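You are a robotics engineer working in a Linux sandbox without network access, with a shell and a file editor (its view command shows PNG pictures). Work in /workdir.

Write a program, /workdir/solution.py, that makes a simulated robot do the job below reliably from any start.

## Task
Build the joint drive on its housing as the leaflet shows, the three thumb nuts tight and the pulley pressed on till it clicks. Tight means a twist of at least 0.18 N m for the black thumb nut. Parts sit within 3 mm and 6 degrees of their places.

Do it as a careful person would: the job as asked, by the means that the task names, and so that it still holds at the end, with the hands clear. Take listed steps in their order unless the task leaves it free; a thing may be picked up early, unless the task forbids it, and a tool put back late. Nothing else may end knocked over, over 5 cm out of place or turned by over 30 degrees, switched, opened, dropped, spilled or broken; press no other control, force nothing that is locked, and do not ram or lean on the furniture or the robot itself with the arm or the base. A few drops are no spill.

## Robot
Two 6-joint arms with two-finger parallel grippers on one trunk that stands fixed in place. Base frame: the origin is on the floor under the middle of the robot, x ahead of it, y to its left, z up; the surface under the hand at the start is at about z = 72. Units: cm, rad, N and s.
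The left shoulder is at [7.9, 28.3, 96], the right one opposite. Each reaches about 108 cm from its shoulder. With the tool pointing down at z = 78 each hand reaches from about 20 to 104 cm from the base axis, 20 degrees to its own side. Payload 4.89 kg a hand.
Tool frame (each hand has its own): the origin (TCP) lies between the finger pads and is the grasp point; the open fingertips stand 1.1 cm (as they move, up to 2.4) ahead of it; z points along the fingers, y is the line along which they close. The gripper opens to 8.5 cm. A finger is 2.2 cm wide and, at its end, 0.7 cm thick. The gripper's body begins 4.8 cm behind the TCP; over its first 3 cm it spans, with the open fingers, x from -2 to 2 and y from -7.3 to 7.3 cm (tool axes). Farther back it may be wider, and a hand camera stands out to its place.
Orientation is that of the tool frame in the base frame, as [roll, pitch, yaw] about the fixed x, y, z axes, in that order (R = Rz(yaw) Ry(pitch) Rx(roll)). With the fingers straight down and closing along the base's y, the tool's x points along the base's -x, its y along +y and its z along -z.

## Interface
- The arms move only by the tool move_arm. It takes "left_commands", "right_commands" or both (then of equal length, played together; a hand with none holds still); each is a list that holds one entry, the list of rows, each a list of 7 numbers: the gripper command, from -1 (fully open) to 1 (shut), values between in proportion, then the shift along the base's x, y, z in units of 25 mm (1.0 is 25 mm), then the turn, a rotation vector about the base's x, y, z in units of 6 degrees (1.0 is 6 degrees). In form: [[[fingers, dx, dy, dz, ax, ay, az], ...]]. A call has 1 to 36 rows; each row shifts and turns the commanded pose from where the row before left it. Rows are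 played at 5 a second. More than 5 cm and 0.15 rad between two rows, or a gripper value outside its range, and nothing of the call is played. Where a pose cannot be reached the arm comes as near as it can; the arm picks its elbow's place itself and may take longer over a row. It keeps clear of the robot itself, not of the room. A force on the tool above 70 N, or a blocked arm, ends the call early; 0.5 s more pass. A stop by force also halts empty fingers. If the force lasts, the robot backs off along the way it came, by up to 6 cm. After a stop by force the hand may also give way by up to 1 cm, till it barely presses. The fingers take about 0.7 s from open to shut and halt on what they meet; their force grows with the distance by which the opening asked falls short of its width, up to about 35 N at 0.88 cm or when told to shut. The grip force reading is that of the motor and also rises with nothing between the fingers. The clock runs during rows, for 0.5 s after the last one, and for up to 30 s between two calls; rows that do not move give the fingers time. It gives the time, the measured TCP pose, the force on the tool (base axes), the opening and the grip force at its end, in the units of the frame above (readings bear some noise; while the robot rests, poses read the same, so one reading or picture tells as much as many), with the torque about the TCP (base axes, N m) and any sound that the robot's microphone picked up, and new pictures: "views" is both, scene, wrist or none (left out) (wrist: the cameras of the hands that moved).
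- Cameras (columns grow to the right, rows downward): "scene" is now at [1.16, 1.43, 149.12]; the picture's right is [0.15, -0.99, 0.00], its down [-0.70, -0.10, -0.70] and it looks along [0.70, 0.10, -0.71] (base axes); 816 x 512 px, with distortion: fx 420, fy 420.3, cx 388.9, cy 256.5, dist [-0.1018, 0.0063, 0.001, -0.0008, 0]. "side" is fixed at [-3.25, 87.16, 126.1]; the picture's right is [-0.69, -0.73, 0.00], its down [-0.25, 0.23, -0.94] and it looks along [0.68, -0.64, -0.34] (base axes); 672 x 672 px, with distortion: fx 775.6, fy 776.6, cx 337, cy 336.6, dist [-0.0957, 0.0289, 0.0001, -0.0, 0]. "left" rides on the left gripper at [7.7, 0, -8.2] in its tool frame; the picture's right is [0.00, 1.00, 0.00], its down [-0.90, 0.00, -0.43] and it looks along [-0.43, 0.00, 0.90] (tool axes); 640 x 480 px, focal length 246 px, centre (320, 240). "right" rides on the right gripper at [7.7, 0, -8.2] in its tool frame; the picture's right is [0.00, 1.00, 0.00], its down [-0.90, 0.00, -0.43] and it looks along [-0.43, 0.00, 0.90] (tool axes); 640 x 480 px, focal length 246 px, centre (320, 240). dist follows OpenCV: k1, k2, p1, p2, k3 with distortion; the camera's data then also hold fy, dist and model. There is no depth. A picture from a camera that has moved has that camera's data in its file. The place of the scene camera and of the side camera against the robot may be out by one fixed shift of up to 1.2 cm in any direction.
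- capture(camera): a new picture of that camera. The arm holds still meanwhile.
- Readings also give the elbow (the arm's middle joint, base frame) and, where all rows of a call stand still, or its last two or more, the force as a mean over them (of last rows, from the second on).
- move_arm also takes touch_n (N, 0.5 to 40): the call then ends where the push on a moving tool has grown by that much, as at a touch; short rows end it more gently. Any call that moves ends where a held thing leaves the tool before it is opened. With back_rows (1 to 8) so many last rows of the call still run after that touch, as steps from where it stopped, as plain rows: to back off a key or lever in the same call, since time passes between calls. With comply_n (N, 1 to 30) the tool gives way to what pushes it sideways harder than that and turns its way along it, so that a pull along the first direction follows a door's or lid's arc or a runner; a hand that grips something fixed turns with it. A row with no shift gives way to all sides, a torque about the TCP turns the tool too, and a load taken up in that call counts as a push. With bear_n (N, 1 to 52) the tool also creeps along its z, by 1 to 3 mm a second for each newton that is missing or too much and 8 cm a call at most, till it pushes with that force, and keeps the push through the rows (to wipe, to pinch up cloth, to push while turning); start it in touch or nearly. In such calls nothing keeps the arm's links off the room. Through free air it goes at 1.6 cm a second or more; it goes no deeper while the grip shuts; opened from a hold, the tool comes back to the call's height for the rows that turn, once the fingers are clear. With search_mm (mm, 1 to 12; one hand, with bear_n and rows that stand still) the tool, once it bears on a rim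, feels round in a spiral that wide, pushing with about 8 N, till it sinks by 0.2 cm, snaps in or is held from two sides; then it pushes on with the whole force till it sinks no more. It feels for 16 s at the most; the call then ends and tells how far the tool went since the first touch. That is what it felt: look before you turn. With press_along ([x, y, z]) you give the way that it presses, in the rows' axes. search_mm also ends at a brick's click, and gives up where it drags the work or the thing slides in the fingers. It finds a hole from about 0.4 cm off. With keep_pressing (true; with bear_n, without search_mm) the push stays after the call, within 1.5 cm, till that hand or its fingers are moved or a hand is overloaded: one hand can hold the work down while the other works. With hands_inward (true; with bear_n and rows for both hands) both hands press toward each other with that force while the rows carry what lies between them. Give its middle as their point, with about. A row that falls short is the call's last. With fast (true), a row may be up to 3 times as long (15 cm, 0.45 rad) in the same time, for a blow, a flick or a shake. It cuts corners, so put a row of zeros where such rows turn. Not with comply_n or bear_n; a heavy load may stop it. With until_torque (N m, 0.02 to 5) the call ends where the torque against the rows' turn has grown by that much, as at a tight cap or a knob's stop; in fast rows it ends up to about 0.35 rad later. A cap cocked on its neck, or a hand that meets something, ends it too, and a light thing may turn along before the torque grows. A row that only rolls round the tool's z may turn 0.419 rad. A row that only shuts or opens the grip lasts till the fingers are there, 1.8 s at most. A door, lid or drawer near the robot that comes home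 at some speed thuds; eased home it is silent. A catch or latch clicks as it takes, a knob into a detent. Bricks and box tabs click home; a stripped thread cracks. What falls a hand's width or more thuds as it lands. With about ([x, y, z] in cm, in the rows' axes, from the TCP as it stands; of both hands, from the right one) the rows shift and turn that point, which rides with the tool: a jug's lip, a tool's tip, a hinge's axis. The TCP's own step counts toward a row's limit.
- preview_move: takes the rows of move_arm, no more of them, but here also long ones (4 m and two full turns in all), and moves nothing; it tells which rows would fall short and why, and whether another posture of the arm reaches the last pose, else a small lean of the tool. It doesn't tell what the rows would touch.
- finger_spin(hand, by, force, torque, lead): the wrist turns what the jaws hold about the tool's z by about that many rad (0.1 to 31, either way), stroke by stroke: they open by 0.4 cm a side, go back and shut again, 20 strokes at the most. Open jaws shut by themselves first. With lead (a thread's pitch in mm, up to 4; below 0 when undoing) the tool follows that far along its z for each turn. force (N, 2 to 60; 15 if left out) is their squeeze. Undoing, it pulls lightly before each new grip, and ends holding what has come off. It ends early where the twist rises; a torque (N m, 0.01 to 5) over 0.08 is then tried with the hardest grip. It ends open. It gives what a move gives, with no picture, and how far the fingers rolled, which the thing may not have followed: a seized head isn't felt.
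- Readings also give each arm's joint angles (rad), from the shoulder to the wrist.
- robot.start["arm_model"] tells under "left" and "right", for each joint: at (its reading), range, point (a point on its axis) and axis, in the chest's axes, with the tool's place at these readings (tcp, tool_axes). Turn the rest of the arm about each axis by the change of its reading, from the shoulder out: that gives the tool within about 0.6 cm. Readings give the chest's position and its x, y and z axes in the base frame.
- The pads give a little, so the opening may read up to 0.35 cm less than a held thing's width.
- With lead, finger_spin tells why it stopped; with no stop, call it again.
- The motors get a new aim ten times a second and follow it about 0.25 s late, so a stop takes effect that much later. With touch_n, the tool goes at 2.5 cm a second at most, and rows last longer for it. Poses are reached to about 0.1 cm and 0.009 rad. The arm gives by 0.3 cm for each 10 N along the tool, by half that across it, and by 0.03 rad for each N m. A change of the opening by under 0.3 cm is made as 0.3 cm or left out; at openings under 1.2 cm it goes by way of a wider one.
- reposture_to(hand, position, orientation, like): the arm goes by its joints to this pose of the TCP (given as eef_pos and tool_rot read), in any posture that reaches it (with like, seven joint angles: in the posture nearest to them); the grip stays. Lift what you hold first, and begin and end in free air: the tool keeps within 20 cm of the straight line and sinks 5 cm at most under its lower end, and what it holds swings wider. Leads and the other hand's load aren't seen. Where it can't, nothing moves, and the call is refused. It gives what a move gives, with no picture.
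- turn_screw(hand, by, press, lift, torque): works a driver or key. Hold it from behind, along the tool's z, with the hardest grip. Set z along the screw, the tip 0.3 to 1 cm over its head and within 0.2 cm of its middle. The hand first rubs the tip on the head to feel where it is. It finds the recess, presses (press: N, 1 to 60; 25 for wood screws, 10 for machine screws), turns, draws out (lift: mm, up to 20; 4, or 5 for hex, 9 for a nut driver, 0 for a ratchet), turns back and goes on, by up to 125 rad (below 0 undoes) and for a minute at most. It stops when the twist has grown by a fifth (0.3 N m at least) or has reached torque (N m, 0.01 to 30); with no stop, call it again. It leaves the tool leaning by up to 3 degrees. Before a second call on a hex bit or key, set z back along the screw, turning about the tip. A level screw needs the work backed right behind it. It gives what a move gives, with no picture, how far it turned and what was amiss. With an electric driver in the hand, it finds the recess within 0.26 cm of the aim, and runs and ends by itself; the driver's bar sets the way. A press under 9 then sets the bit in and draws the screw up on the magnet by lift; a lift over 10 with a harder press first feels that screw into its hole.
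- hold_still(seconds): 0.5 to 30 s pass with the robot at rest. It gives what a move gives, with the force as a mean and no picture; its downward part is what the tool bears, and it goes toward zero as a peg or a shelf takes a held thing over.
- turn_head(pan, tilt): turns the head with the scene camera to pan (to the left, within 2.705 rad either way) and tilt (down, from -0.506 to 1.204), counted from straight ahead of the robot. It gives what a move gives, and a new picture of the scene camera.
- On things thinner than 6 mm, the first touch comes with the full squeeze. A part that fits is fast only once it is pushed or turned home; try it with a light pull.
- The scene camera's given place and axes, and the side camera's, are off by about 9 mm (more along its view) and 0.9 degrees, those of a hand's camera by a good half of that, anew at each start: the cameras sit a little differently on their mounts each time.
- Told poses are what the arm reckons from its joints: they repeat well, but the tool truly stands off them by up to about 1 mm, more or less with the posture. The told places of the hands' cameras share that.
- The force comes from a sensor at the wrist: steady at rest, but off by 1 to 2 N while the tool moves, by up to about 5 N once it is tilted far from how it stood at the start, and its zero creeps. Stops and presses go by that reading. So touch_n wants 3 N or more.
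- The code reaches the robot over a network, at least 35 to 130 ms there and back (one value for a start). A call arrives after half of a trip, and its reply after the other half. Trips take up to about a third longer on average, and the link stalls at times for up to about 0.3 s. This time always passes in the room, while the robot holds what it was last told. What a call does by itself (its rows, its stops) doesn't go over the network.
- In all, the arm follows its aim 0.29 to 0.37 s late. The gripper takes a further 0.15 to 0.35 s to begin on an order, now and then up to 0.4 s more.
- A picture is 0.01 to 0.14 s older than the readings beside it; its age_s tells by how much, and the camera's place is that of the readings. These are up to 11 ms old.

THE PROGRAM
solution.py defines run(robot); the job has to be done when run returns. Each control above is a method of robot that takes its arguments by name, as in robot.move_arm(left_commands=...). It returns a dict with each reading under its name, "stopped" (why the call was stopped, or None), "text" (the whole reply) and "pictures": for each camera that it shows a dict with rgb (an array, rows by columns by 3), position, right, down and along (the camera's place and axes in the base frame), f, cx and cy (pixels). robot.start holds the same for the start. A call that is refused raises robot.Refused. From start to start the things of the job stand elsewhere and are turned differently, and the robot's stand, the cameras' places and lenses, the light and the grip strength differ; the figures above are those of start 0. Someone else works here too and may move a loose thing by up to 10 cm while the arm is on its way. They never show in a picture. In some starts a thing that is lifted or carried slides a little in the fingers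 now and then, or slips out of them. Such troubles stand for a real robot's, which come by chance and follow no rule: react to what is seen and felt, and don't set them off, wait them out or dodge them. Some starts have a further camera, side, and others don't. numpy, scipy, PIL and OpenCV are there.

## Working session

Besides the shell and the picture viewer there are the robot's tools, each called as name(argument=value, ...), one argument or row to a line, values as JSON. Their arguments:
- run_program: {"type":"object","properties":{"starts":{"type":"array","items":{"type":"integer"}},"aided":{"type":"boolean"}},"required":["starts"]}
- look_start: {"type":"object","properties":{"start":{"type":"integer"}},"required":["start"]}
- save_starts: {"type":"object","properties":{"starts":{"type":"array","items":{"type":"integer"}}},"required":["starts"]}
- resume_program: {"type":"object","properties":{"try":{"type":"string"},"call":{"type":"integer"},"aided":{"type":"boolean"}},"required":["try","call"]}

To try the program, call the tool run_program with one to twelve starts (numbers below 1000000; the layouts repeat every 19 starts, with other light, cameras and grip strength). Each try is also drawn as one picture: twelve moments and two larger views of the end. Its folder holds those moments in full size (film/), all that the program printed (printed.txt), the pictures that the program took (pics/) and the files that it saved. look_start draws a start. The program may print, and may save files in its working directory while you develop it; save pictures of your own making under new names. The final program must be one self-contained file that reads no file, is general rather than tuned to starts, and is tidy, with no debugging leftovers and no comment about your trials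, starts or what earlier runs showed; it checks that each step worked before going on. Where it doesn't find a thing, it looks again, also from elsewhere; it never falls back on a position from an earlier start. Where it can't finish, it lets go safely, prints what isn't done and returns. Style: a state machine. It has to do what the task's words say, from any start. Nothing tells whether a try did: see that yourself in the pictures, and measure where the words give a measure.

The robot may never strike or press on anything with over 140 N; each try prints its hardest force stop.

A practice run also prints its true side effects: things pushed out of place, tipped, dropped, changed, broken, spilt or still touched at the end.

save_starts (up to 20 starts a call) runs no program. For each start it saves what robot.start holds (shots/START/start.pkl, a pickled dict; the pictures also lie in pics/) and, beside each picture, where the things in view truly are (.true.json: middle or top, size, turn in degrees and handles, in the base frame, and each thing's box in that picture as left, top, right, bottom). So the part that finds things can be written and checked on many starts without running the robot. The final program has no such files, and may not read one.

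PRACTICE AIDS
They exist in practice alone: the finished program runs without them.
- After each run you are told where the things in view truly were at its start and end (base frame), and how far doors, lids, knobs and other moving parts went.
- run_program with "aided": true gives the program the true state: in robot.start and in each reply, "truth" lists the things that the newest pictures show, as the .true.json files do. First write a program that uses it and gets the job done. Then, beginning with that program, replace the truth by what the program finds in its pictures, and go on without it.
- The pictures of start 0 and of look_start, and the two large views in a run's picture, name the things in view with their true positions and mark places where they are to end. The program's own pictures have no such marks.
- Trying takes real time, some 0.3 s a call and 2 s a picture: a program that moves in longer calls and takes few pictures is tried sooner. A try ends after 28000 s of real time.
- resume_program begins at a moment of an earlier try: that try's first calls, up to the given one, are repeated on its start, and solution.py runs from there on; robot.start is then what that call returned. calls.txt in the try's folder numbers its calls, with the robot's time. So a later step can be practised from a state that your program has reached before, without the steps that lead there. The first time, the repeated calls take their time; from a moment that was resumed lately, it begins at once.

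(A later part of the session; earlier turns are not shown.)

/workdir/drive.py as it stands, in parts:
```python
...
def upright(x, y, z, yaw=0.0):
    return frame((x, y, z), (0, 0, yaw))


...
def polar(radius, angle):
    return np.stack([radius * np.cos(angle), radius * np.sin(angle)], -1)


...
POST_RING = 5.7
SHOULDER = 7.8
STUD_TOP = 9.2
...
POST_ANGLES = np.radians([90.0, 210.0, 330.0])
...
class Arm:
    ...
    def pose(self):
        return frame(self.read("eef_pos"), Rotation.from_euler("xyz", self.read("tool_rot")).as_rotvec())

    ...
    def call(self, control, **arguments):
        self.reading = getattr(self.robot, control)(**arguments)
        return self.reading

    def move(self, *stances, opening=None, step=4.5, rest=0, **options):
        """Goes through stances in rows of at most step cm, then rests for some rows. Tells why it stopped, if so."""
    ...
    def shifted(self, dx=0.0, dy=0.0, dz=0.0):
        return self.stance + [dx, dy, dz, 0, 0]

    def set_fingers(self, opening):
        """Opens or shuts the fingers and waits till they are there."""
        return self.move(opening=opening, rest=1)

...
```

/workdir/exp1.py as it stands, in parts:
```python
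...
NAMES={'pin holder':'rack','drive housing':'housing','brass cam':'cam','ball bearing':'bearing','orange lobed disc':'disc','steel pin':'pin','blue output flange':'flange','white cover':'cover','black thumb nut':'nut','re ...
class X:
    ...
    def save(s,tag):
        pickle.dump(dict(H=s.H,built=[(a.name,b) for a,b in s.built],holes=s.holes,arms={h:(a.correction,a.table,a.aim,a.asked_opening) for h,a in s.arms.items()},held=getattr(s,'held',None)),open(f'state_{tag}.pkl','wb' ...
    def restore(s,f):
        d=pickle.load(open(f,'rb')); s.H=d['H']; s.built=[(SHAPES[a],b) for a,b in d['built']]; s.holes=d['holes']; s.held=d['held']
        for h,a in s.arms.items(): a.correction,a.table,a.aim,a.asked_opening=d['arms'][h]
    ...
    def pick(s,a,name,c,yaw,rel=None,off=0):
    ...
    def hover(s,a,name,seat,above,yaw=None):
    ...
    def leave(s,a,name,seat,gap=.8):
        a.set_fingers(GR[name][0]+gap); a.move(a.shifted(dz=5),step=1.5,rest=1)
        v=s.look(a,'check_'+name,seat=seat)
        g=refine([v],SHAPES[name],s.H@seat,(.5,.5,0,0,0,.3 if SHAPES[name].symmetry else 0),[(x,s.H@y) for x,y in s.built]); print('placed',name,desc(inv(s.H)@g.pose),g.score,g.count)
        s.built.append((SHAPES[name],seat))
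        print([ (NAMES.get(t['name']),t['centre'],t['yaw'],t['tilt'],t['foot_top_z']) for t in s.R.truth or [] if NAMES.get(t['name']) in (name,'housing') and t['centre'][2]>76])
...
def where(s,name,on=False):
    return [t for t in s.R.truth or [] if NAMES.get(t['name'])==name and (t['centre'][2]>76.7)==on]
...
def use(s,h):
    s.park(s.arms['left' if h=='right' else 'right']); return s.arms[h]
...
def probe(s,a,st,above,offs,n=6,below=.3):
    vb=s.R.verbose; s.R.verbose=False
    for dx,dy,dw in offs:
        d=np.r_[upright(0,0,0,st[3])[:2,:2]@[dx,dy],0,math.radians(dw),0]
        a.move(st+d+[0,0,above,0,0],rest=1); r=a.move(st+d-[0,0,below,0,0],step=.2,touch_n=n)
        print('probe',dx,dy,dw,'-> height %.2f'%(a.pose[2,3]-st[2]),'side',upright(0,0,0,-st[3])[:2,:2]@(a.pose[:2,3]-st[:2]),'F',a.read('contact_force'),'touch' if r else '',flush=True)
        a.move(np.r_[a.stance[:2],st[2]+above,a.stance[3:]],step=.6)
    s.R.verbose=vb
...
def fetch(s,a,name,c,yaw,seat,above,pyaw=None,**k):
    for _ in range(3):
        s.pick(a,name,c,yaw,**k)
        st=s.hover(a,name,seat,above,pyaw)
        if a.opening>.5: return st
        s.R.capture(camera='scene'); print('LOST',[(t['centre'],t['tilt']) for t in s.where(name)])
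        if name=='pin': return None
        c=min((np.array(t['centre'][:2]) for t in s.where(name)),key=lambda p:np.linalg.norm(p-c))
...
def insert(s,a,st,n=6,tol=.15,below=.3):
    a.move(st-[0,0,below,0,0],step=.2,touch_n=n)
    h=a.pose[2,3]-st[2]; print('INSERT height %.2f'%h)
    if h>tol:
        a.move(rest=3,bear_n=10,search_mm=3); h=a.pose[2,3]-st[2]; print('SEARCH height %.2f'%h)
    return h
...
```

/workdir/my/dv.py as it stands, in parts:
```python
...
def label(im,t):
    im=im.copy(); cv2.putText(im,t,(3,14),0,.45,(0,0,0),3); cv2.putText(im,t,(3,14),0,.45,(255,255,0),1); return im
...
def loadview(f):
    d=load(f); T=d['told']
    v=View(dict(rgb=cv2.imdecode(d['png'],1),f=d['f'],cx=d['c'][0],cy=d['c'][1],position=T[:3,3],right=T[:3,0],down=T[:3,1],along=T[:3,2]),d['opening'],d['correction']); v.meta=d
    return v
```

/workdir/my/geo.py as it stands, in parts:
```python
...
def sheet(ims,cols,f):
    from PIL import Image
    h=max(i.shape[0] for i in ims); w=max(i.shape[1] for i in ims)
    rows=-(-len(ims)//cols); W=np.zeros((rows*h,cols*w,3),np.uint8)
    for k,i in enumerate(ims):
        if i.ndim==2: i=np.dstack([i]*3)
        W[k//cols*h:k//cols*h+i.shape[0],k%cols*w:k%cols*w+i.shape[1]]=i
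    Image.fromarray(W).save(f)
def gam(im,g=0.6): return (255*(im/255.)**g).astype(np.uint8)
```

resume_program(
  try="010_start16",
  call=244,
  aided=true,
)

```text
start 16: the program ran to its end; ended at 553 s after 132 calls; force stops 0; side effects: drive cover is still touched; picture: runs/011_start16/film.png
truly, at the start (base frame, cm): drive housing middle [80.8, -1.4, 76.6], turned 63.0 degrees; brass cam middle [72.1, -16.9, 72.5], turned -180.0 degrees; ball bearing middle [67.2, 3.2, 72.5], turned 162.0 degrees; orange lobed disc middle [81.5, -25.8, 73.1], turned -157.0 degrees; steel pin middle [79.3, -15.2, 73.2], turned -152.0 degrees; steel pin middle [66.0, -1.6, 73.2], turned 59.0 degrees; steel pin middle [70.7, -4.9, 73.2], turned 77.0 degrees; steel pin middle [72.5, 9.7, 73.2], turned -135.0 degrees; steel pin middle [59.8, 6.7, 73.2], turned 52.0 degrees; steel pin middle [78.4, 18.5, 73.2], turned 4.0 degrees; blue output flange middle [74.1, -38.2, 74.1], turned -59.0 degrees; white cover middle [91.1, 23.2, 72.9], turned -94.0 degrees; black thumb nut middle [84.4, -34.7, 73.0], turned -169.0 degrees; black thumb nut middle [84.4, -14.6, 73.0], turned -19.0 degrees; black thumb nut middle [62.0, -13.3, 73.0], turned -42.0 degrees; red pulley middle [65.1, -28.9, 72.8], turned -149.0 degrees
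truly, at the end (base frame, cm): drive housing middle [80.5, -1.3, 76.6], turned 62.0 degrees; ball bearing middle [81.3, -1.5, 78.0], turned -90.0 degrees; orange lobed disc middle [81.3, -1.5, 78.6], turned -118.0 degrees; steel pin middle [94.4, 8.2, 73.2], turned 86.0 degrees; steel pin middle [81.0, -5.7, 77.9], turned -64.0 degrees; steel pin middle [77.3, -0.6, 77.9], turned 43.0 degrees; steel pin middle [83.1, 1.9, 77.9], turned 140.0 degrees; steel pin middle [84.2, -4.3, 77.9], turned -175.0 degrees; steel pin middle [85.1, -1.0, 77.9], turned 60.0 degrees; steel pin middle [79.6, 2.0, 77.9], turned -62.0 degrees; blue output flange middle [81.2, -1.7, 80.6], turned -57.0 degrees; white cover middle [82.3, -1.0, 82.6], turned -57.0 degrees; black thumb nut middle [84.4, -34.7, 73.0], turned -169.0 degrees; black thumb nut middle [84.4, -14.6, 73.0], turned -19.0 degrees; black thumb nut middle [62.0, -13.3, 73.0], turned -42.0 degrees; red pulley middle [65.1, -28.9, 72.8], turned -149.0 degrees
.6], -56.0, 0, [78.5, 82.7])]
STATE flange after call 334
  #335 t491.1 move_a r n16  [51.95, -44.92, 99.93] yaw 0.3 F [-0.1, 0.0, -0.6] T [0.01, -0.01, -0.01] w 3.24 0.2 
  #336 t492.3 move_a r n2  [51.94, -44.92, 99.93] yaw 0.2 F [0.1, -0.4, -0.7] T [0.06, 0.02, -0.01] w 3.24 0.0 
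  #337 t496.8 move_a l n13  [91.06, 23.27, 87.47] yaw -11.6 F [-0.2, 0.3, 0.2] T [-0.05, -0.02, 0.0] w 5.63 0.1 
  #338 t498.3 move_a l n4  [91.06, 23.21, 77.9] yaw -11.5 F [-0.5, -0.3, 0.5] T [0.02, -0.06, 0.0] w 5.63 0.1 
found cover 89.810 23.208 71.933 yaw 26.5 tilt 0.0 0.5098754167556763 245
  #340 t499.8 move_a l n2  [89.8, 23.24, 76.92] yaw -11.5 F [0.4, 0.2, 0.9] T [-0.01, 0.06, 0.0] w 5.63 0.1 
  #341 t501.5 move_a l n5 {'touch_n': 5} [89.79, 23.22, 74.89] yaw -11.5 F [-0.6, 0.5, 1.2] T [-0.08, -0.09, 0.0] w 5.63 0.1 
around cover 89.776 23.183 71.933 yaw 26.1 tilt 0.0 0.4920637905597687 196
  #343 t503.7 move_a l n1  [89.79, 23.21, 74.92] yaw -11.5 F [-0.3, 0.1, 1.4] T [-0.01, -0.04, 0.01] w 3.76 42.5 
in hand expected [-0.02   0.     2.945]
  #344 t505.0 move_a l n3  [89.8, 23.22, 77.84] yaw -11.5 F [0.2, -0.4, -0.6] T [0.05, 0.02, -0.03] w 3.76 42.5 
held cover [ 0.047 -0.018  2.945] -0.6169892305124314 0.5780978202819824 188
STATE cover_held after call 345
  #346 t507.8 move_a l n10  [81.17, -1.63, 86.98] yaw 24.5 F [-0.7, 0.0, 0.1] T [-0.01, -0.09, 0.0] w 3.76 42.1 
  #347 t508.9 move_a l n2  [81.2, -1.59, 86.29] yaw 24.5 F [-0.7, 0.1, 0.8] T [-0.02, -0.09, 0.0] w 3.76 42.4 
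housing 81.169 -1.756 71.941 yaw 61.8 tilt 0.0 0.8574334979057312 189
held cover [ 0.069 -0.004  2.945] 0.24968655534219325 0.45714983344078064 188
  #349 t510.2 move_a l n2  [81.19, -1.69, 85.97] yaw 24.5 F [-0.3, 0.0, 0.5] T [-0.01, -0.04, 0.0] w 3.76 42.6 
seat stance [81.204 -1.72  82.678  0.427  0.   ]
STATE cover_hover after call 349
probe 0 0 0 -> height -0.02 side [0.032 0.007] F [-0.2 -0.3  1.8] touch
probe 0 0 1 -> height 1.29 side [ 0.016 -0.029] F [ 0.1 -0.5  1.5] touch
probe 0 0 -1 -> height 0.01 side [ 0.02 -0.02] F [-0.1 -0.4  1.5] touch
probe 0 0 2 -> height 1.40 side [-0.038 -0.027] F [-0.7  0.   1.4] touch
probe 0 0 -2 -> height 0.00 side [0.004 0.042] F [ 0.4 -0.1  1.8] touch
probe 0.07 0 0 -> height 1.36 side [ 0.069 -0.009] F [-0.9  0.1  2.2] touch
probe -0.07 0 0 -> height 1.30 side [-0.011 -0.039] F [ 0.3 -0.5  0.8] touch
probe 0 0.07 0 -> height 1.38 side [0.019 0.002] F [ 0.1 -0.4  1.3] touch
probe 0 -0.07 0 -> height 1.35 side [-0.01  -0.061] F [-0.4  0.   1.5] touch
```

```bash
cd /workdir && cut -c1-250 runs/011_start16/printed.txt | grep "INSERT\|SEARCH\|STATE\|LOST\|probe\|search\|reach\|^held\|^in hand\|placed\|found\|^\[" | cut -c1-260| head -60
```

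```text
found disc 81.565 -25.777 72.106 yaw 23.4 tilt 0.0 0.8292682766914368 164
in hand expected [-0.009  0.     3.663]
held disc [-0.029 -0.013  3.663] 0.0015721032646144706 0.7538841366767883 127
STATE disc_held after call 253
held disc [ 0.069 -0.046  3.663] -0.6296034513437174 0.5836309194564819 127
STATE disc_hover after call 257
probe 0 0 0 -> height -0.03 side [-0.008  0.025] F [-0.2 -0.5  1.1] 
probe 0 0 2 -> height -0.01 side [ 0.006 -0.001] F [ 0.3 -0.2  0.9] 
probe 0 0 -2 -> height -0.02 side [-0.008 -0.019] F [ 0.2 -0.3  0. ] 
probe 0 0 4 -> height -0.05 side [-0.034 -0.033] F [-0.2 -0.5 -0.1] 
probe 0 0 -4 -> height -0.05 side [0.018 0.039] F [ 0.  -0.1  0.2] 
probe 0.07 0 0 -> height -0.01 side [ 0.06  -0.018] F [ 0.3 -0.6 -0.1] 
probe -0.07 0 0 -> height 0.00 side [-0.044  0.007] F [ 0.1 -0.5 -0.1] 
probe 0 0.07 0 -> height -0.03 side [0.027 0.044] F [ 0.  -0.5 -0.6] 
probe 0 -0.07 0 -> height 0.98 side [-0.047 -0.051] F [ 0.4 -0.5  0.2] touch
INSERT height 0.00
placed disc 0.301 0.076 5.500 yaw -0.4 tilt 0.0 0.6405287981033325 151
[('housing', [80.5, -1.3, 76.6], 62.0, 0, [72.0, 81.2]), ('disc', [81.3, -1.4, 78.6], -118.0, 0, [77.5, 79.7])]
STATE disc after call 289
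found flange 74.161 -38.137 72.106 yaw 0.9 tilt 0.0 0.5964837074279785 228
in hand expected [0.028 0.    3.93 ]
held flange [ 0.054 -0.015  3.93 ] -0.19118072476236572 0.7730411291122437 144
STATE flange_held after call 298
held flange [ 0.06  -0.007  3.93 ] 0.1935285097485058 0.8034210801124573 144
STATE flange_hover after call 302
probe 0 0 0 -> height -0.05 side [ 0.022 -0.016] F [-0.7 -1.   4.3] 
probe 0 0 2 -> height -0.05 side [0.032 0.014] F [-0.7 -1.8  4.6] 
probe 0 0 -2 -> height -0.05 side [0.023 0.024] F [-1.  -0.9  3.8] 
probe 0 0 4 -> height -0.03 side [ 0.022 -0.006] F [-0.7 -1.1  3.7] 
probe 0 0 -4 -> height -0.04 side [ 0.012 -0.025] F [-0.5 -0.9  4.6] 
probe 0.07 0 0 -> height -0.04 side [ 0.052 -0.006] F [-0.2 -0.7  3.4] 
probe -0.07 0 0 -> height -0.05 side [-0.008 -0.025] F [ 3.3 -0.3  4.2] 
probe 0 0.07 0 -> height -0.02 side [0.042 0.004] F [ 0.2 -1.5 -0.1] touch
probe 0 -0.07 0 -> height 0.10 side [ 0.021 -0.056] F [0.4 0.  0.3] touch
INSERT height 0.10
placed flange 0.049 -0.078 6.500 yaw -57.7 tilt 0.0 0.5698924660682678 186
[('housing', [80.5, -1.3, 76.6], 62.0, 0, [72.0, 81.2]), ('flange', [81.1, -1.7, 80.6], -56.0, 0, [78.5, 82.7])]
STATE flange after call 334
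found cover 89.810 23.208 71.933 yaw 26.5 tilt 0.0 0.5098754167556763 245
in hand expected [-0.02   0.     2.945]
held cover [ 0.047 -0.018  2.945] -0.6169892305124314 0.5780978202819824 188
STATE cover_held after call 345
held cover [ 0.069 -0.004  2.945] 0.24968655534219325 0.45714983344078064 188
STATE cover_hover after call 349
probe 0 0 0 -> height -0.02 side [0.032 0.007] F [-0.2 -0.3  1.8] touch
probe 0 0 1 -> height 1.29 side [ 0.016 -0.029] F [ 0.1 -0.5  1.5] touch
probe 0 0 -1 -> height 0.01 side [ 0.02 -0.02] F [-0.1 -0.4  1.5] touch
probe 0 0 2 -> height 1.40 side [-0.038 -0.027] F [-0.7  0.   1.4] touch
probe 0 0 -2 -> height 0.00 side [0.004 0.042] F [ 0.4 -0.1  1.8] touch
probe 0.07 0 0 -> height 1.36 side [ 0.069 -0.009] F [-0.9  0.1  2.2] touch
probe -0.07 0 0 -> height 1.30 side [-0.011 -0.039] F [ 0.3 -0.5  0.8] touch
probe 0 0.07 0 -> height 1.38 side [0.019 0.002] F [ 0.1 -0.4  1.3] touch
probe 0 -0.07 0 -> height 1.35 side [-0.01  -0.061] F [-0.4  0.   1.5] touch
```

```bash
cd /workdir && tail -2 runs/011_start16/calls.txt; cat > solution.py <<'E'
import sys; sys.path.insert(0,'/workdir')
from exp1 import *
def run(robot):
    x=X(robot); a=x.arms['right']; l=x.arms['left']
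    x.restore('/workdir/runs/011_start16/state_cover_hover.pkl'); x.R.n=376; l.aim=l.pose
    st=np.array([81.204,-1.72,82.678,0.427,0]); seat=upright(0,0,SHOULDER)
    l.move(st+[.1,.05,2,math.radians(1.5),0],rest=1)
    h=x.insert(l,st+[.1,.05,0,math.radians(1.5),0])
    if h>.2:
        l.move(st+[0,0,2,0,0],rest=1); h=x.insert(l,st-[0,0,0,.01,0])
    x.leave(l,'cover',seat); x.save('cover')
    x.use('right'); x.H[2,3]=a.table
    x.pick(a,'nut',[84.4,-14.6],0,rel=0); x.save('nut_held')
    seat=upright(*polar(POST_RING,POST_ANGLES[1]),STUD_TOP)
    st=x.hover(a,'nut',seat,2.0,0.3); x.save('nut_hover')
    x.probe(a,st,.5,[(0,0,0),(.07,0,0),(-.07,0,0),(0,.07,0),(0,-.07,0),(.15,0,0),(0,.15,0)],below=.8,n=5)
    a.move(st+[0,0,.5,0,0],rest=1); a.move(st-[0,0,.8,0,0],step=.2,touch_n=5); x.save('nut_on')
    def tr():
        x.R.capture(camera='right'); print([(t['centre'],t['yaw'],t['tilt'],t['foot_top_z']) for t in x.R.truth if NAMES.get(t['name']) in('nut','housing') and t['centre'][2]>76])
    tr()
    for by in (6.28,6.28):
        a.call('finger_spin',hand='right',by=by,force=15,lead=0.8,torque=0.22); tr()
E
```

```text
375 552.0 s move_arm
376 553.1 s move_arm
```

resume_program(
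  try="011_start16",
  call=376,
  aided=true,
)

```text
start 16: the program ran to its end; ended at 641 s after 49 calls; force stops 0; side effects: none; picture: runs/012_start16/film.png
truly, at the start (base frame, cm): drive housing middle [80.8, -1.4, 76.6], turned 63.0 degrees; brass cam middle [72.1, -16.9, 72.5], turned -180.0 degrees; ball bearing middle [67.2, 3.2, 72.5], turned 162.0 degrees; orange lobed disc middle [81.5, -25.8, 73.1], turned -157.0 degrees; steel pin middle [79.3, -15.2, 73.2], turned -152.0 degrees; steel pin middle [66.0, -1.6, 73.2], turned 59.0 degrees; steel pin middle [70.7, -4.9, 73.2], turned 77.0 degrees; steel pin middle [72.5, 9.7, 73.2], turned -135.0 degrees; steel pin middle [59.8, 6.7, 73.2], turned 52.0 degrees; steel pin middle [78.4, 18.5, 73.2], turned 4.0 degrees; blue output flange middle [74.1, -38.2, 74.1], turned -59.0 degrees; white cover middle [91.1, 23.2, 72.9], turned -94.0 degrees; black thumb nut middle [84.4, -34.7, 73.0], turned -169.0 degrees; black thumb nut middle [84.4, -14.6, 73.0], turned -19.0 degrees; black thumb nut middle [62.0, -13.3, 73.0], turned -42.0 degrees; red pulley middle [65.1, -28.9, 72.8], turned -149.0 degrees
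truly, at the end (base frame, cm): drive housing middle [80.5, -1.6, 76.6], turned 63.0 degrees; ball bearing middle [81.3, -1.7, 78.0], turned -89.0 degrees; orange lobed disc middle [81.3, -1.7, 78.6], turned -116.0 degrees; steel pin middle [94.4, 8.2, 73.2], turned 86.0 degrees; steel pin middle [81.1, -5.9, 77.9], turned -60.0 degrees; steel pin middle [77.3, -1.0, 77.9], turned 45.0 degrees; steel pin middle [83.0, 1.6, 77.9], turned 142.0 degrees; steel pin middle [84.3, -4.5, 77.9], turned -173.0 degrees; steel pin middle [85.1, -1.1, 77.9], turned 59.0 degrees; steel pin middle [79.5, 1.6, 77.9], turned -60.0 degrees; blue output flange middle [81.2, -2.0, 80.6], turned -56.0 degrees; white cover middle [82.3, -1.1, 80.6], turned -57.0 degrees; black thumb nut middle [84.4, -34.7, 73.0], turned -169.0 degrees; black thumb nut middle [86.1, -15.7, 73.1], turned 78.0 degrees; black thumb nut middle [62.0, -13.3, 73.0], turned -42.0 degrees; red pulley middle [65.1, -28.9, 72.8], turned -149.0 degrees
5 0.0 
around nut 84.456 -14.643 72.106 yaw 30.4 tilt 0.0 0.5542168617248535 83
  #391 t580.2 move_a r n1  [84.51, -14.61, 75.3] yaw -15.0 F [-0.1, 0.1, -0.3] T [-0.02, -0.02, 0.01] w 2.59 43.0 
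in hand expected [-0.008  0.     3.265]
  #392 t581.5 move_a r n3  [84.47, -14.61, 78.27] yaw -15.0 F [0.3, -0.6, -1.3] T [0.09, 0.05, -0.02] w 2.59 42.8 
held nut [-0.01  -0.011  3.265] -12.12583499976157 0.5378990769386292 83
STATE nut_held after call 393
  #394 t583.9 move_a r n8  [81.31, -7.41, 87.1] yaw 17.1 F [0.7, -0.5, -0.8] T [0.08, 0.1, 0.01] w 2.59 43.0 
  #395 t585.0 move_a r n2  [81.33, -7.54, 86.58] yaw 17.0 F [0.3, -0.5, -0.5] T [0.09, 0.04, 0.01] w 2.59 42.7 
housing 81.240 -1.636 72.112 yaw 63.8 tilt 0.0 0.8248388171195984 168
held nut [-0.001 -0.005  3.265] 0.15471262696637514 0.6024096608161926 83
  #397 t586.3 move_a r n2  [81.61, -7.35, 86.24] yaw 17.5 F [0.3, -0.7, -0.6] T [0.1, 0.06, 0.01] w 2.59 42.7 
seat stance [81.601 -7.317 84.571  0.3    0.   ]
STATE nut_hover after call 397
probe 0 0 0 -> height -0.33 side [-0.04  -0.022] F [0.4 0.  0.4] touch
probe 0.07 0 0 -> height -0.08 side [ 0.068 -0.014] F [-0.2 -0.3  0.4] touch
probe -0.07 0 0 -> height -0.11 side [-0.073  0.04 ] F [ 0.7 -0.1  0.3] touch
probe 0 0.07 0 -> height -0.11 side [0.005 0.089] F [ 0.7 -0.8  0. ] touch
probe 0 -0.07 0 -> height -0.29 side [-0.069 -0.15 ] F [-0.5 -3.   0.5] touch
probe 0.15 0 0 -> height -0.08 side [0.156 0.001] F [ 0.1 -0.2  0.3] touch
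probe 0 0.15 0 -> height -0.09 side [0.023 0.147] F [ 0.2 -0.5 -0.2] touch
  #419 t615.1 move_a r n2  [81.57, -7.29, 85.07] yaw 17.2 F [0.5, -0.3, -1.5] T [0.05, 0.06, -0.01] w 2.56 43.1 
  #420 t617.0 move_a r n7 {'touch_n': 5} [81.59, -7.29, 84.5] yaw 17.2 F [0.4, -0.7, 0.3] T [0.13, 0.11, 0.0] w 2.56 42.2 stopped in row 6 (right hand): TOUCH
STATE nut_on after call 420
[([80.5, -1.6, 76.6], 63.0, 0, [72.0, 81.2]), ([81.6, -7.3, 82.2], 12.0, 1, [81.1, 83.2])]
  #422 t638.8 finger r n {'by': 6.28, 'force': 15, 'lead': 0.8, 'torque': 0.22} [81.6, -7.34, 84.16] yaw 47.4 F [-0.3, -0.6, -0.2] T [0.09, -0.05, 0.02] w 0.0 34.9 fingers rolled: 2.618 | strokes: 2 | stopped: the grip shut on nothing
[([80.5, -1.6, 76.6], 63.0, 0, [72.0, 81.2])]
  #424 t641.0 finger r n {'by': 6.28, 'force': 15, 'lead': 0.8, 'torque': 0.22} [81.59, -7.34, 84.16] yaw 47.4 F [-0.4, -0.6, 0.1] T [0.1, -0.06, 0.02] w 0.0 35.2 fingers rolled: 0.0 | strokes: 0 | stopped: the jaws are shut, and hold nothing
[([80.5, -1.6, 76.6], 63.0, 0, [72.0, 81.2])]
```

```bash
cd /workdir && cut -c1-330 runs/012_start16/printed.txt | head -24; python3 - <<'E'
import sys; sys.path.insert(0,'/workdir/my')
from dv import *
import glob
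D='/workdir/runs/012_start16/'
print(sorted(glob.glob(D+'pics/*.png')))
ims=[]
for n in sorted(glob.glob(D+'*.vw')):
    v=loadview(n); ims.append(label(gam(cv2.resize(v.rgb[140:360,200:440],None,fx=1.7,fy=1.7,interpolation=cv2.INTER_CUBIC).clip(0,255),.7),n.split('/')[-1]))
for n in sorted(glob.glob(D+'pics/*.png'))[-3:]:
    ims.append(label(gam(cv2.resize(cv2.imread(n)[140:360,200:440,::-1],None,fx=1.7,fy=1.7,interpolation=cv2.INTER_CUBIC),.7),n.split('/')[-1]))
sheet(ims,4,'/workdir/my/a.png')
E
```

```text
  #377 t554.3 move_a l n2  [81.31, -1.67, 84.76] yaw 26.1 F [0.1, -0.4, 0.2] T [0.04, 0.01, -0.02] w 3.76 42.2 
  #378 t556.3 move_a l n12 {'touch_n': 6} [81.32, -1.72, 84.07] yaw 26.1 F [-0.6, 0.4, 1.2] T [-0.09, -0.04, 0.01] w 3.76 42.3 stopped in row 7 (left hand): TOUCH
INSERT height 1.39
  #379 t561.6 move_a l n3 {'bear_n': 10, 'search_mm': 3} [81.24, -1.6, 82.66] yaw 25.1 F [0.0, -0.5, 0.8] T [0.0, -0.01, 0.0] w 3.76 42.5 the left tool went since the first touch: [-0.06, 0.13, -1.39] | stopped in row 3 (left hand): it sank and bears again, or is held from two sides; the commanded pose is now the measured one
SEARCH height -0.02
  #380 t562.9 move_a l n1  [81.25, -1.6, 82.66] yaw 25.1 F [-0.1, 0.0, 0.6] T [0.0, -0.03, 0.01] w 4.64 0.0 
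  #381 t564.6 move_a l n5  [81.3, -1.59, 87.61] yaw 25.1 F [-0.5, 0.0, 0.2] T [-0.01, -0.08, -0.02] w 4.64 0.0 
placed cover 0.120 0.035 7.800 yaw 1.4 tilt 0.0 0.3163083791732788 237
[('housing', [80.5, -1.3, 76.6], 63.0, 0, [72.0, 81.2]), ('cover', [82.4, -0.8, 80.6], -57.0, 0, [79.8, 81.5])]
STATE cover after call 382
  #383 t568.9 move_a l n17  [52.02, 44.98, 99.99] yaw -0.1 F [0.2, 0.3, 0.0] T [-0.04, 0.01, -0.01] w 4.64 0.1 
  #384 t570.0 move_a l n2  [52.05, 44.96, 100.0] yaw -0.1 F [-0.3, 0.1, 0.3] T [-0.01, -0.05, -0.01] w 4.64 0.0 
  #385 t573.7 move_a r n13  [84.34, -14.56, 86.96] yaw 0.1 F [-0.3, -0.7, -0.4] T [0.11, -0.07, 0.0] w 4.25 0.0 
  #386 t575.0 move_a r n3  [84.41, -14.6, 78.23] yaw -0.0 F [0.0, -0.5, -0.1] T [0.08, 0.02, 0.0] w 4.25 0.0 
found nut 84.455 -14.630 72.106 yaw 30.1 tilt 0.0 0.5421686768531799 83
  #388 t576.6 move_a r n3  [84.5, -14.6, 77.17] yaw -15.1 F [0.3, -0.5, 0.0] T [0.07, 0.05, -0.01] w 4.25 0.0 
  #389 t578.1 move_a r n4 {'touch_n': 5} [84.51, -14.6, 75.3] yaw -15.0 F [0.0, 0.1, -0.2] T [-0.01, 0.01, 0.01] w 4.25 0.0 
around nut 84.456 -14.643 72.106 yaw 30.4 tilt 0.0 0.5542168617248535 83
  #391 t580.2 move_a r n1  [84.51, -14.61, 75.3] yaw -15.0 F [-0.1, 0.1, -0.3] T [-0.02, -0.02, 0.01] w 2.59 43.0 
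in hand expected [-0.008  0.     3.265]
  #392 t581.5 move_a r n3  [84.47, -14.61, 78.27] yaw -15.0 F [0.3, -0.6, -1.3] T [0.09, 0.05, -0.02] w 2.59 42.8 
held nut [-0.01  -0.011  3.265] -12.12583499976157 0.5378990769386292 83
STATE nut_held after call 393
  #394 t583.9 move_a r n8  [81.31, -7.41, 87.1] yaw 17.1 F [0.7, -0.5, -0.8] T [0.08, 0.1, 0.01] w 2.59 43.0 
['/workdir/runs/012_start16/pics/437_left.png', '/workdir/runs/012_start16/pics/442_right.png', '/workdir/runs/012_start16/pics/445_right.png', '/workdir/runs/012_start16/pics/448_right.png', '/workdir/runs/012_start16/pics/451_right.png', '/workdir/runs/012_start16/pics/477_right.png', '/workdir/runs/012_start16/pics/480_right.png', '/workdir/runs/012_start16/pics/482_right.png']
```

View /workdir/my/a.png

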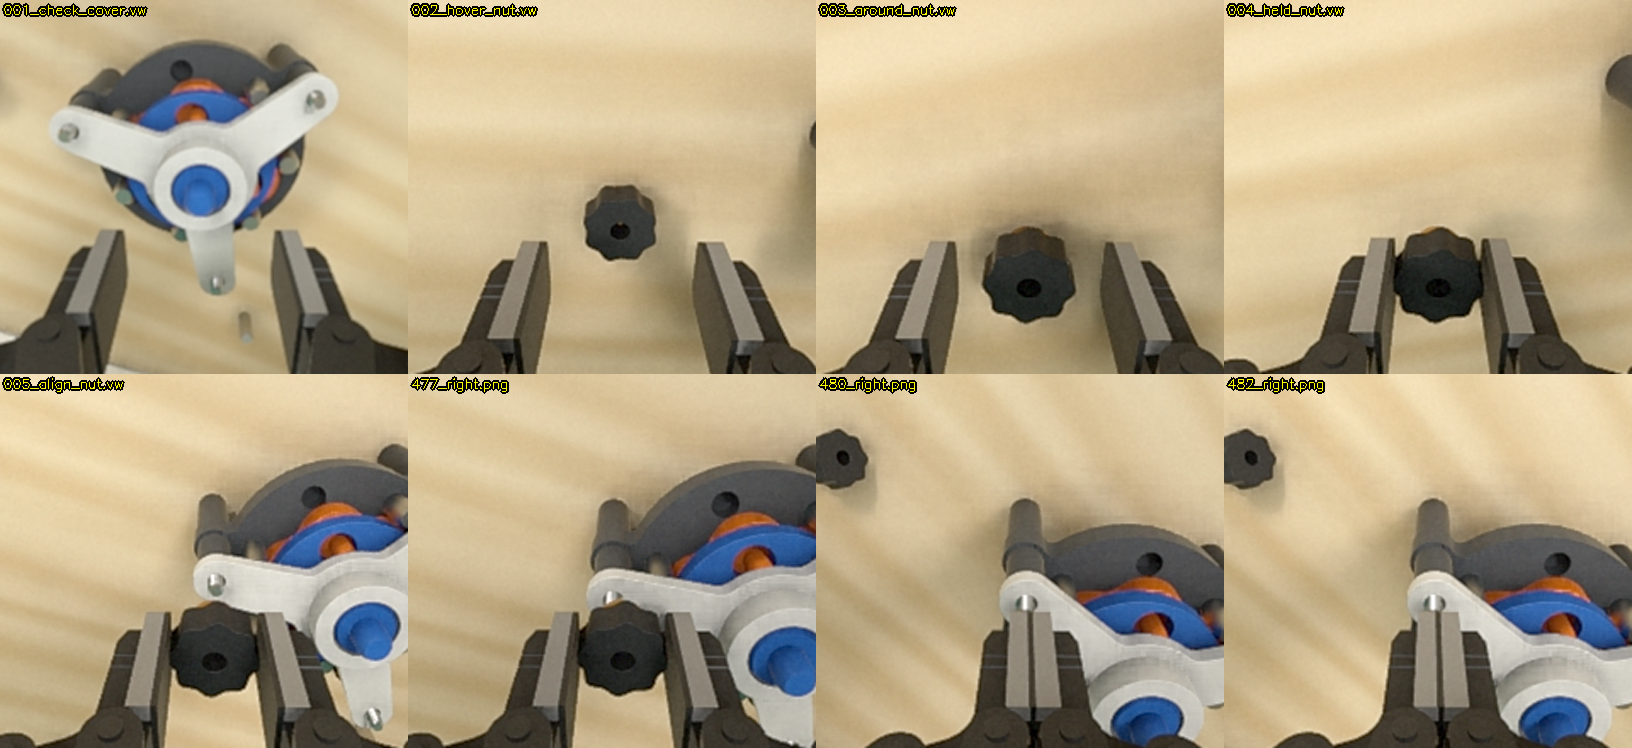

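```bash
cd /workdir && cat > solution.py <<'E'
import sys; sys.path.insert(0,'/workdir')
from exp1 import *
def run(robot):
    x=X(robot); a=x.arms['right']; l=x.arms['left']
    x.restore('/workdir/runs/012_start16/state_nut_hover.pkl'); x.R.n=397
    st=np.array([81.601,-7.317,84.571,.3,0])
    def tr():
        x.R.capture(camera='right'); print([(t['centre'],t['yaw'],t['tilt'],t['foot_top_z']) for t in x.R.truth if NAMES.get(t['name']) in('nut','housing') and t['centre'][2]>76])
    st[3]=2.6
    a.move(st+[.1,0,1.5,0,0]); a.move(st+[.1,0,.5,0,0],rest=1)
    x.insert(a,st+[.1,0,-.3,0,0],n=5); tr()
    for k in range(3):
        a.move(a.stance-[0,0,0,1.5,0],bear_n=4); tr()
    here=a.stance
    a.move(a.shifted(dz=.3),step=.1,touch_n=4); a.move(here); x.save('nut_on')
    for by in (6.28,31,31):
        a.call('finger_spin',hand='right',by=by,force=15,lead=0.8,torque=0.22); tr()
E
```

```text
(no output)
```

resume_program(
  try="012_start16",
  call=397,
  aided=true,
)

```text
start 16: the program ran to its end; ended at 611 s after 18 calls; force stops 0; side effects: drive housing is still touched; picture: runs/013_start16/film.png
truly, at the start (base frame, cm): drive housing middle [80.8, -1.4, 76.6], turned 63.0 degrees; brass cam middle [72.1, -16.9, 72.5], turned -180.0 degrees; ball bearing middle [67.2, 3.2, 72.5], turned 162.0 degrees; orange lobed disc middle [81.5, -25.8, 73.1], turned -157.0 degrees; steel pin middle [79.3, -15.2, 73.2], turned -152.0 degrees; steel pin middle [66.0, -1.6, 73.2], turned 59.0 degrees; steel pin middle [70.7, -4.9, 73.2], turned 77.0 degrees; steel pin middle [72.5, 9.7, 73.2], turned -135.0 degrees; steel pin middle [59.8, 6.7, 73.2], turned 52.0 degrees; steel pin middle [78.4, 18.5, 73.2], turned 4.0 degrees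; blue output flange middle [74.1, -38.2, 74.1], turned -59.0 degrees; white cover middle [91.1, 23.2, 72.9], turned -94.0 degrees; black thumb nut middle [84.4, -34.7, 73.0], turned -169.0 degrees; black thumb nut middle [84.4, -14.6, 73.0], turned -19.0 degrees; black thumb nut middle [62.0, -13.3, 73.0], turned -42.0 degrees; red pulley middle [65.1, -28.9, 72.8], turned -149.0 degrees
truly, at the end (base frame, cm): drive housing middle [80.5, -1.3, 76.6], turned 63.0 degrees; orange lobed disc middle [81.3, -1.4, 78.6], turned -118.0 degrees; steel pin middle [94.4, 8.2, 73.2], turned 86.0 degrees; steel pin middle [81.1, -5.6, 77.9], turned -62.0 degrees; steel pin middle [77.3, -0.7, 77.9], turned 45.0 degrees; steel pin middle [83.0, 2.0, 77.9], turned 141.0 degrees; steel pin middle [84.3, -4.2, 77.9], turned -174.0 degrees; steel pin middle [85.1, -0.8, 77.9], turned 61.0 degrees; steel pin middle [79.5, 2.0, 77.9], turned -60.0 degrees; blue output flange middle [81.2, -1.6, 80.6], turned -56.0 degrees; white cover middle [82.4, -0.8, 80.6], turned -57.0 degrees; black thumb nut middle [84.4, -34.7, 73.0], turned -169.0 degrees; black thumb nut middle [83.4, -12.2, 73.0], turned -44.0 degrees; black thumb nut middle [62.0, -13.3, 73.0], turned -42.0 degrees; red pulley middle [65.1, -28.9, 72.8], turned -149.0 degrees; pin holder middle [70.2, 20.0, 72.5], turned -90.0 degrees
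  #398 t589.8 move_a r n17  [82.54, -9.13, 86.14] yaw 141.3 F [0.2, -0.4, -0.6] T [0.08, 0.04, -0.01] w 0.0 27.0 
  #399 t590.9 move_a r n2  [81.72, -7.32, 85.04] yaw 149.2 F [0.2, -0.7, -0.2] T [0.1, 0.03, 0.0] w 0.0 27.9 
  #400 t592.8 move_a r n6 {'touch_n': 5} [81.71, -7.34, 83.97] yaw 149.1 F [0.3, -0.3, -0.5] T [0.06, 0.05, 0.0] w 0.0 27.4 
INSERT height -0.30
[([80.5, -1.3, 76.6], 63.0, 0, [72.0, 81.2])]
  #402 t595.8 move_a r n11 {'bear_n': 4} [81.65, -7.32, 83.59] yaw 62.9 F [0.1, -0.6, 4.9] T [0.05, 0.04, 0.01] w 0.0 29.8 
[([80.5, -1.3, 76.6], 63.0, 0, [72.0, 81.2])]
  #404 t598.8 move_a r n11 {'bear_n': 4} [81.67, -7.29, 83.59] yaw -23.1 F [0.4, -0.2, 3.4] T [0.03, 0.01, -0.01] w 0.0 32.5 
[([80.5, -1.3, 76.6], 63.0, 0, [72.0, 81.2])]
  #406 t602.0 move_a r n11 {'bear_n': 4} [81.65, -7.33, 83.59] yaw -108.9 F [-0.1, -0.4, 3.1] T [0.04, -0.06, 0.0] w 0.0 33.0 
[([80.5, -1.3, 76.6], 63.0, 0, [72.0, 81.2])]
  #408 t603.4 move_a r n3 {'touch_n': 4} [81.63, -7.32, 83.8] yaw -108.8 F [-0.3, -0.4, -0.8] T [0.07, -0.03, -0.01] w 0.0 27.0 
  #409 t604.3 move_a r n1  [81.64, -7.33, 83.6] yaw -108.8 F [-0.6, -0.2, 1.5] T [0.03, -0.04, -0.01] w 0.0 33.7 
STATE nut_on after call 409
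  #410 t606.5 finger r n {'by': 6.28, 'force': 15, 'lead': 0.8, 'torque': 0.22} [81.64, -7.33, 83.6] yaw -108.8 F [-0.4, -0.4, -0.5] T [0.05, -0.05, 0.0] w 0.0 27.3 fingers rolled: 0.0 | strokes: 0 | stopped: the jaws are shut, and hold nothing
[([80.5, -1.3, 76.6], 63.0, 0, [72.0, 81.2])]
  #412 t608.8 finger r n {'by': 31, 'force': 15, 'lead': 0.8, 'torque': 0.22} [81.64, -7.33, 83.6] yaw -108.8 F [-0.3, -0.1, -0.5] T [0.02, -0.04, -0.01] w 0.0 27.4 fingers rolled: 0.0 | strokes: 0 | stopped: the jaws are shut, and hold nothing
[([80.5, -1.3, 76.6], 63.0, 0, [72.0, 81.2])]
  #414 t611.2 finger r n {'by': 31, 'force': 15, 'lead': 0.8, 'torque': 0.22} [81.64, -7.33, 83.6] yaw -108.8 F [-0.3, -0.1, -0.4] T [0.04, -0.05, -0.01] w 0.0 27.5 fingers rolled: 0.0 | strokes: 0 | stopped: the jaws are shut, and hold nothing
[([80.5, -1.3, 76.6], 63.0, 0, [72.0, 81.2])]
```

```bash
cd /workdir && cat > solution.py <<'E'
import sys; sys.path.insert(0,'/workdir')
from exp1 import *
def run(robot):
    x=X(robot); a=x.arms['right']; l=x.arms['left']
    x.restore('/workdir/runs/012_start16/state_nut_hover.pkl'); x.R.n=397; a.aim=a.pose
    def tr():
        x.R.capture(camera='right'); print([(t['centre'],t['yaw'],t['tilt'],t['foot_top_z']) for t in x.R.truth if NAMES.get(t['name']) in('nut','housing') and t['centre'][2]>76])
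    x.R.capture(camera='scene'); print([(t['centre'],t['tilt']) for t in x.where('nut')])
    c=[t['centre'][:2] for t in x.where('nut') if t['tilt']<5][0]
    seat=upright(*polar(POST_RING,POST_ANGLES[1]),STUD_TOP-.3)
    st=x.fetch(a,'nut',c,0,seat,2.3,2.3,rel=0)
    x.insert(a,st,n=5); tr()
    for k in range(3):
        a.move(a.stance-[0,0,0,1.5,0],bear_n=4); tr()
    here=a.stance
    a.move(a.shifted(dz=.3),step=.1,touch_n=4); a.move(here); x.save('nut_on')
    for by in (6.28,31,31):
        a.call('finger_spin',hand='right',by=by,force=15,lead=0.8,torque=0.22); tr()
E
```

```text
(no output)
```

resume_program(
  try="012_start16",
  call=397,
  aided=true,
)

```text
start 16: the program ran to its end; ended at 780 s after 30 calls; force stops 0; side effects: none; picture: runs/014_start16/film.png
truly, at the start (base frame, cm): drive housing middle [80.8, -1.4, 76.6], turned 63.0 degrees; brass cam middle [72.1, -16.9, 72.5], turned -180.0 degrees; ball bearing middle [67.2, 3.2, 72.5], turned 162.0 degrees; orange lobed disc middle [81.5, -25.8, 73.1], turned -157.0 degrees; steel pin middle [79.3, -15.2, 73.2], turned -152.0 degrees; steel pin middle [66.0, -1.6, 73.2], turned 59.0 degrees; steel pin middle [70.7, -4.9, 73.2], turned 77.0 degrees; steel pin middle [72.5, 9.7, 73.2], turned -135.0 degrees; steel pin middle [59.8, 6.7, 73.2], turned 52.0 degrees; steel pin middle [78.4, 18.5, 73.2], turned 4.0 degrees; blue output flange middle [74.1, -38.2, 74.1], turned -59.0 degrees; white cover middle [91.1, 23.2, 72.9], turned -94.0 degrees; black thumb nut middle [84.4, -34.7, 73.0], turned -169.0 degrees; black thumb nut middle [84.4, -14.6, 73.0], turned -19.0 degrees; black thumb nut middle [62.0, -13.3, 73.0], turned -42.0 degrees; red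 pulley middle [65.1, -28.9, 72.8], turned -149.0 degrees
truly, at the end (base frame, cm): drive housing middle [80.5, -1.5, 76.6], turned 60.0 degrees; orange lobed disc middle [81.3, -1.6, 78.6], turned -121.0 degrees; steel pin middle [94.4, 8.2, 73.2], turned 86.0 degrees; steel pin middle [80.8, -5.9, 77.9], turned -66.0 degrees; steel pin middle [77.3, -0.7, 77.9], turned 41.0 degrees; steel pin middle [83.1, 1.6, 77.9], turned 137.0 degrees; steel pin middle [85.1, -1.2, 77.9], turned 53.0 degrees; steel pin middle [79.7, 1.8, 77.9], turned -64.0 degrees; blue output flange middle [81.1, -1.9, 80.6], turned -60.0 degrees; white cover middle [82.4, -1.2, 80.6], turned -60.0 degrees; black thumb nut middle [81.1, -7.6, 81.4], turned -75.0 degrees; black thumb nut middle [83.4, -12.2, 73.0], turned -44.0 degrees; black thumb nut middle [62.0, -13.3, 73.0], turned -42.0 degrees; red pulley middle [65.1, -28.9, 72.8], turned -149.0 degrees; pin holder middle [70.2, 20.0, 72.5], turned -90.0 degrees; leaflet middle [113.0, 5.9, 85.3], turned -88.0 degrees
6.61] yaw 131.6 F [0.1, -0.1, -0.1] T [0.04, 0.02, 0.0] w 2.59 42.4 
housing 81.182 -1.590 72.106 yaw 63.2 tilt 0.0 0.7051331996917725 164
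held nut [-0.013 -0.002  3.336] -4.683155022813725 0.5413933992385864 83
  #411 t602.2 move_a r n2  [81.42, -7.28, 86.4] yaw 131.6 F [0.2, -0.4, -0.1] T [0.08, 0.04, 0.01] w 2.59 42.9 
seat stance [81.468 -7.278 84.342  2.3    0.   ]
  #412 t605.5 move_a r n12 {'touch_n': 5} [81.46, -7.42, 84.38] yaw 131.6 F [-0.5, -2.5, 1.0] T [0.0, -0.08, 0.01] w 2.59 42.8 stopped in row 12 (right hand): TOUCH
INSERT height 0.04
[([80.5, -1.4, 76.6], 63.0, 0, [72.0, 81.2]), ([81.4, -7.4, 82.0], -47.0, 0, [81.0, 83.0])]
  #414 t608.5 move_a r n11 {'bear_n': 4} [81.47, -7.43, 84.35] yaw 46.0 F [-1.1, -3.4, 3.6] T [0.0, 0.07, 0.02] w 2.59 42.9 
[([80.5, -1.4, 76.6], 63.0, 0, [72.0, 81.2]), ([81.4, -7.4, 81.9], -132.0, 0, [80.9, 82.9])]
  #416 t611.5 move_a r n11 {'bear_n': 4} [81.48, -7.4, 84.31] yaw -39.9 F [1.9, -3.0, 3.4] T [0.06, 0.0, 0.03] w 2.59 42.3 
[([80.5, -1.4, 76.6], 63.0, 0, [72.0, 81.2]), ([81.4, -7.4, 81.9], 142.0, 0, [80.9, 82.9])]
  #418 t614.5 move_a r n11 {'bear_n': 4} [81.49, -7.4, 84.29] yaw -125.7 F [-0.9, -4.4, 3.8] T [0.06, 0.18, 0.03] w 2.59 43.3 
[([80.5, -1.4, 76.6], 63.0, 0, [72.0, 81.2]), ([81.4, -7.4, 81.9], 57.0, 0, [80.9, 82.9])]
  #420 t615.9 move_a r n3 {'touch_n': 4} [81.48, -7.38, 84.3] yaw -125.7 F [0.9, -2.7, 0.9] T [0.04, 0.24, 0.01] w 2.59 43.1 
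  #421 t616.8 move_a r n1  [81.48, -7.4, 84.29] yaw -125.8 F [0.3, -4.4, 4.0] T [0.11, 0.25, -0.03] w 2.59 42.3 
STATE nut_on after call 421
  #422 t646.2 finger r n {'by': 6.28, 'force': 15, 'lead': 0.8, 'torque': 0.22} [81.35, -7.51, 84.25] yaw -125.5 F [0.1, -0.6, -0.4] T [0.07, 0.01, 0.01] w 3.89 0.0 fingers rolled: 6.283 | strokes: 3
[([80.4, -1.5, 76.6], 62.0, 0, [72.0, 81.2]), ([81.3, -7.5, 81.8], 57.0, 0, [80.8, 82.8])]
  #424 t710.6 finger r n {'by': 31, 'force': 15, 'lead': 0.8, 'torque': 0.22} [81.28, -7.55, 84.07] yaw -135.1 F [0.2, -0.4, -0.7] T [0.07, 0.04, 0.0] w 3.89 0.1 fingers rolled: 15.882 | strokes: 6
[([80.4, -1.5, 76.6], 62.0, 0, [72.0, 81.2]), ([81.3, -7.5, 81.5], -132.0, 0, [80.5, 82.5])]
  #426 t780.2 finger r n {'by': 31, 'force': 15, 'lead': 0.8, 'torque': 0.22} [81.18, -7.52, 83.89] yaw 36.4 F [0.2, -0.1, -0.5] T [0.03, 0.02, 0.0] w 3.92 0.1 fingers rolled: 11.24 | strokes: 7 | stopped: the twist at the wrist rose to the torque asked for
[([80.5, -1.5, 76.6], 60.0, 0, [72.0, 81.2]), ([81.1, -7.6, 81.4], -75.0, 0, [80.4, 82.4])]
```

```bash
cd /workdir && tail -1 runs/014_start16/calls.txt; cat > solution.py <<'E'
import sys; sys.path.insert(0,'/workdir')
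from exp1 import *
def run(robot):
    x=X(robot); a=x.arms['right']; l=x.arms['left']
    x.restore('/workdir/runs/014_start16/state_nut_on.pkl'); x.R.n=427; a.aim=a.pose
    def tr(n=('nut','housing')):
        x.R.capture(camera='right'); print([(t['centre'],t['yaw'],t['tilt'],t['foot_top_z']) for t in x.R.truth if NAMES.get(t['name']) in n and t['centre'][2]>76])
    tr()
    if a.opening<3: return
    a.move(opening=3.9,rest=4); a.set_fingers(0); a.move(rest=4)
    for k in range(12):
        a.move(a.stance-[0,0,0,.02,0],rest=3)
    tr()
    a.move(a.stance-[0,0,0,.14,0],until_torque=.6); tr()
    a.set_fingers(3.9); a.move(rest=4); a.move(a.shifted(dz=5),step=1.5); x.built=[b for b in x.built]
    seat=upright(0,0,9.5)
    st=x.fetch(a,'pulley',[65.1,-28.9],0,seat,2.3,.3); x.save('pulley_hover')
    x.probe(a,st,1.5,[(0,0,0),(.07,0,0),(-.07,0,0),(0,.07,0),(0,-.07,0)],n=4)
    a.move(st+[0,0,1.5,0,0],rest=1); a.move(st-[0,0,.3,0,0],step=.2,touch_n=4); tr(['pulley'])
    for f in (8,12,16,20,25,30): a.move(rest=5,bear_n=f); print('height',a.pose[2,3]-st[2])
    tr(['pulley','housing','flange'])
    x.leave(a,'pulley',seat); x.save('pulley')
E
```

```text
427 780.3 s capture
```

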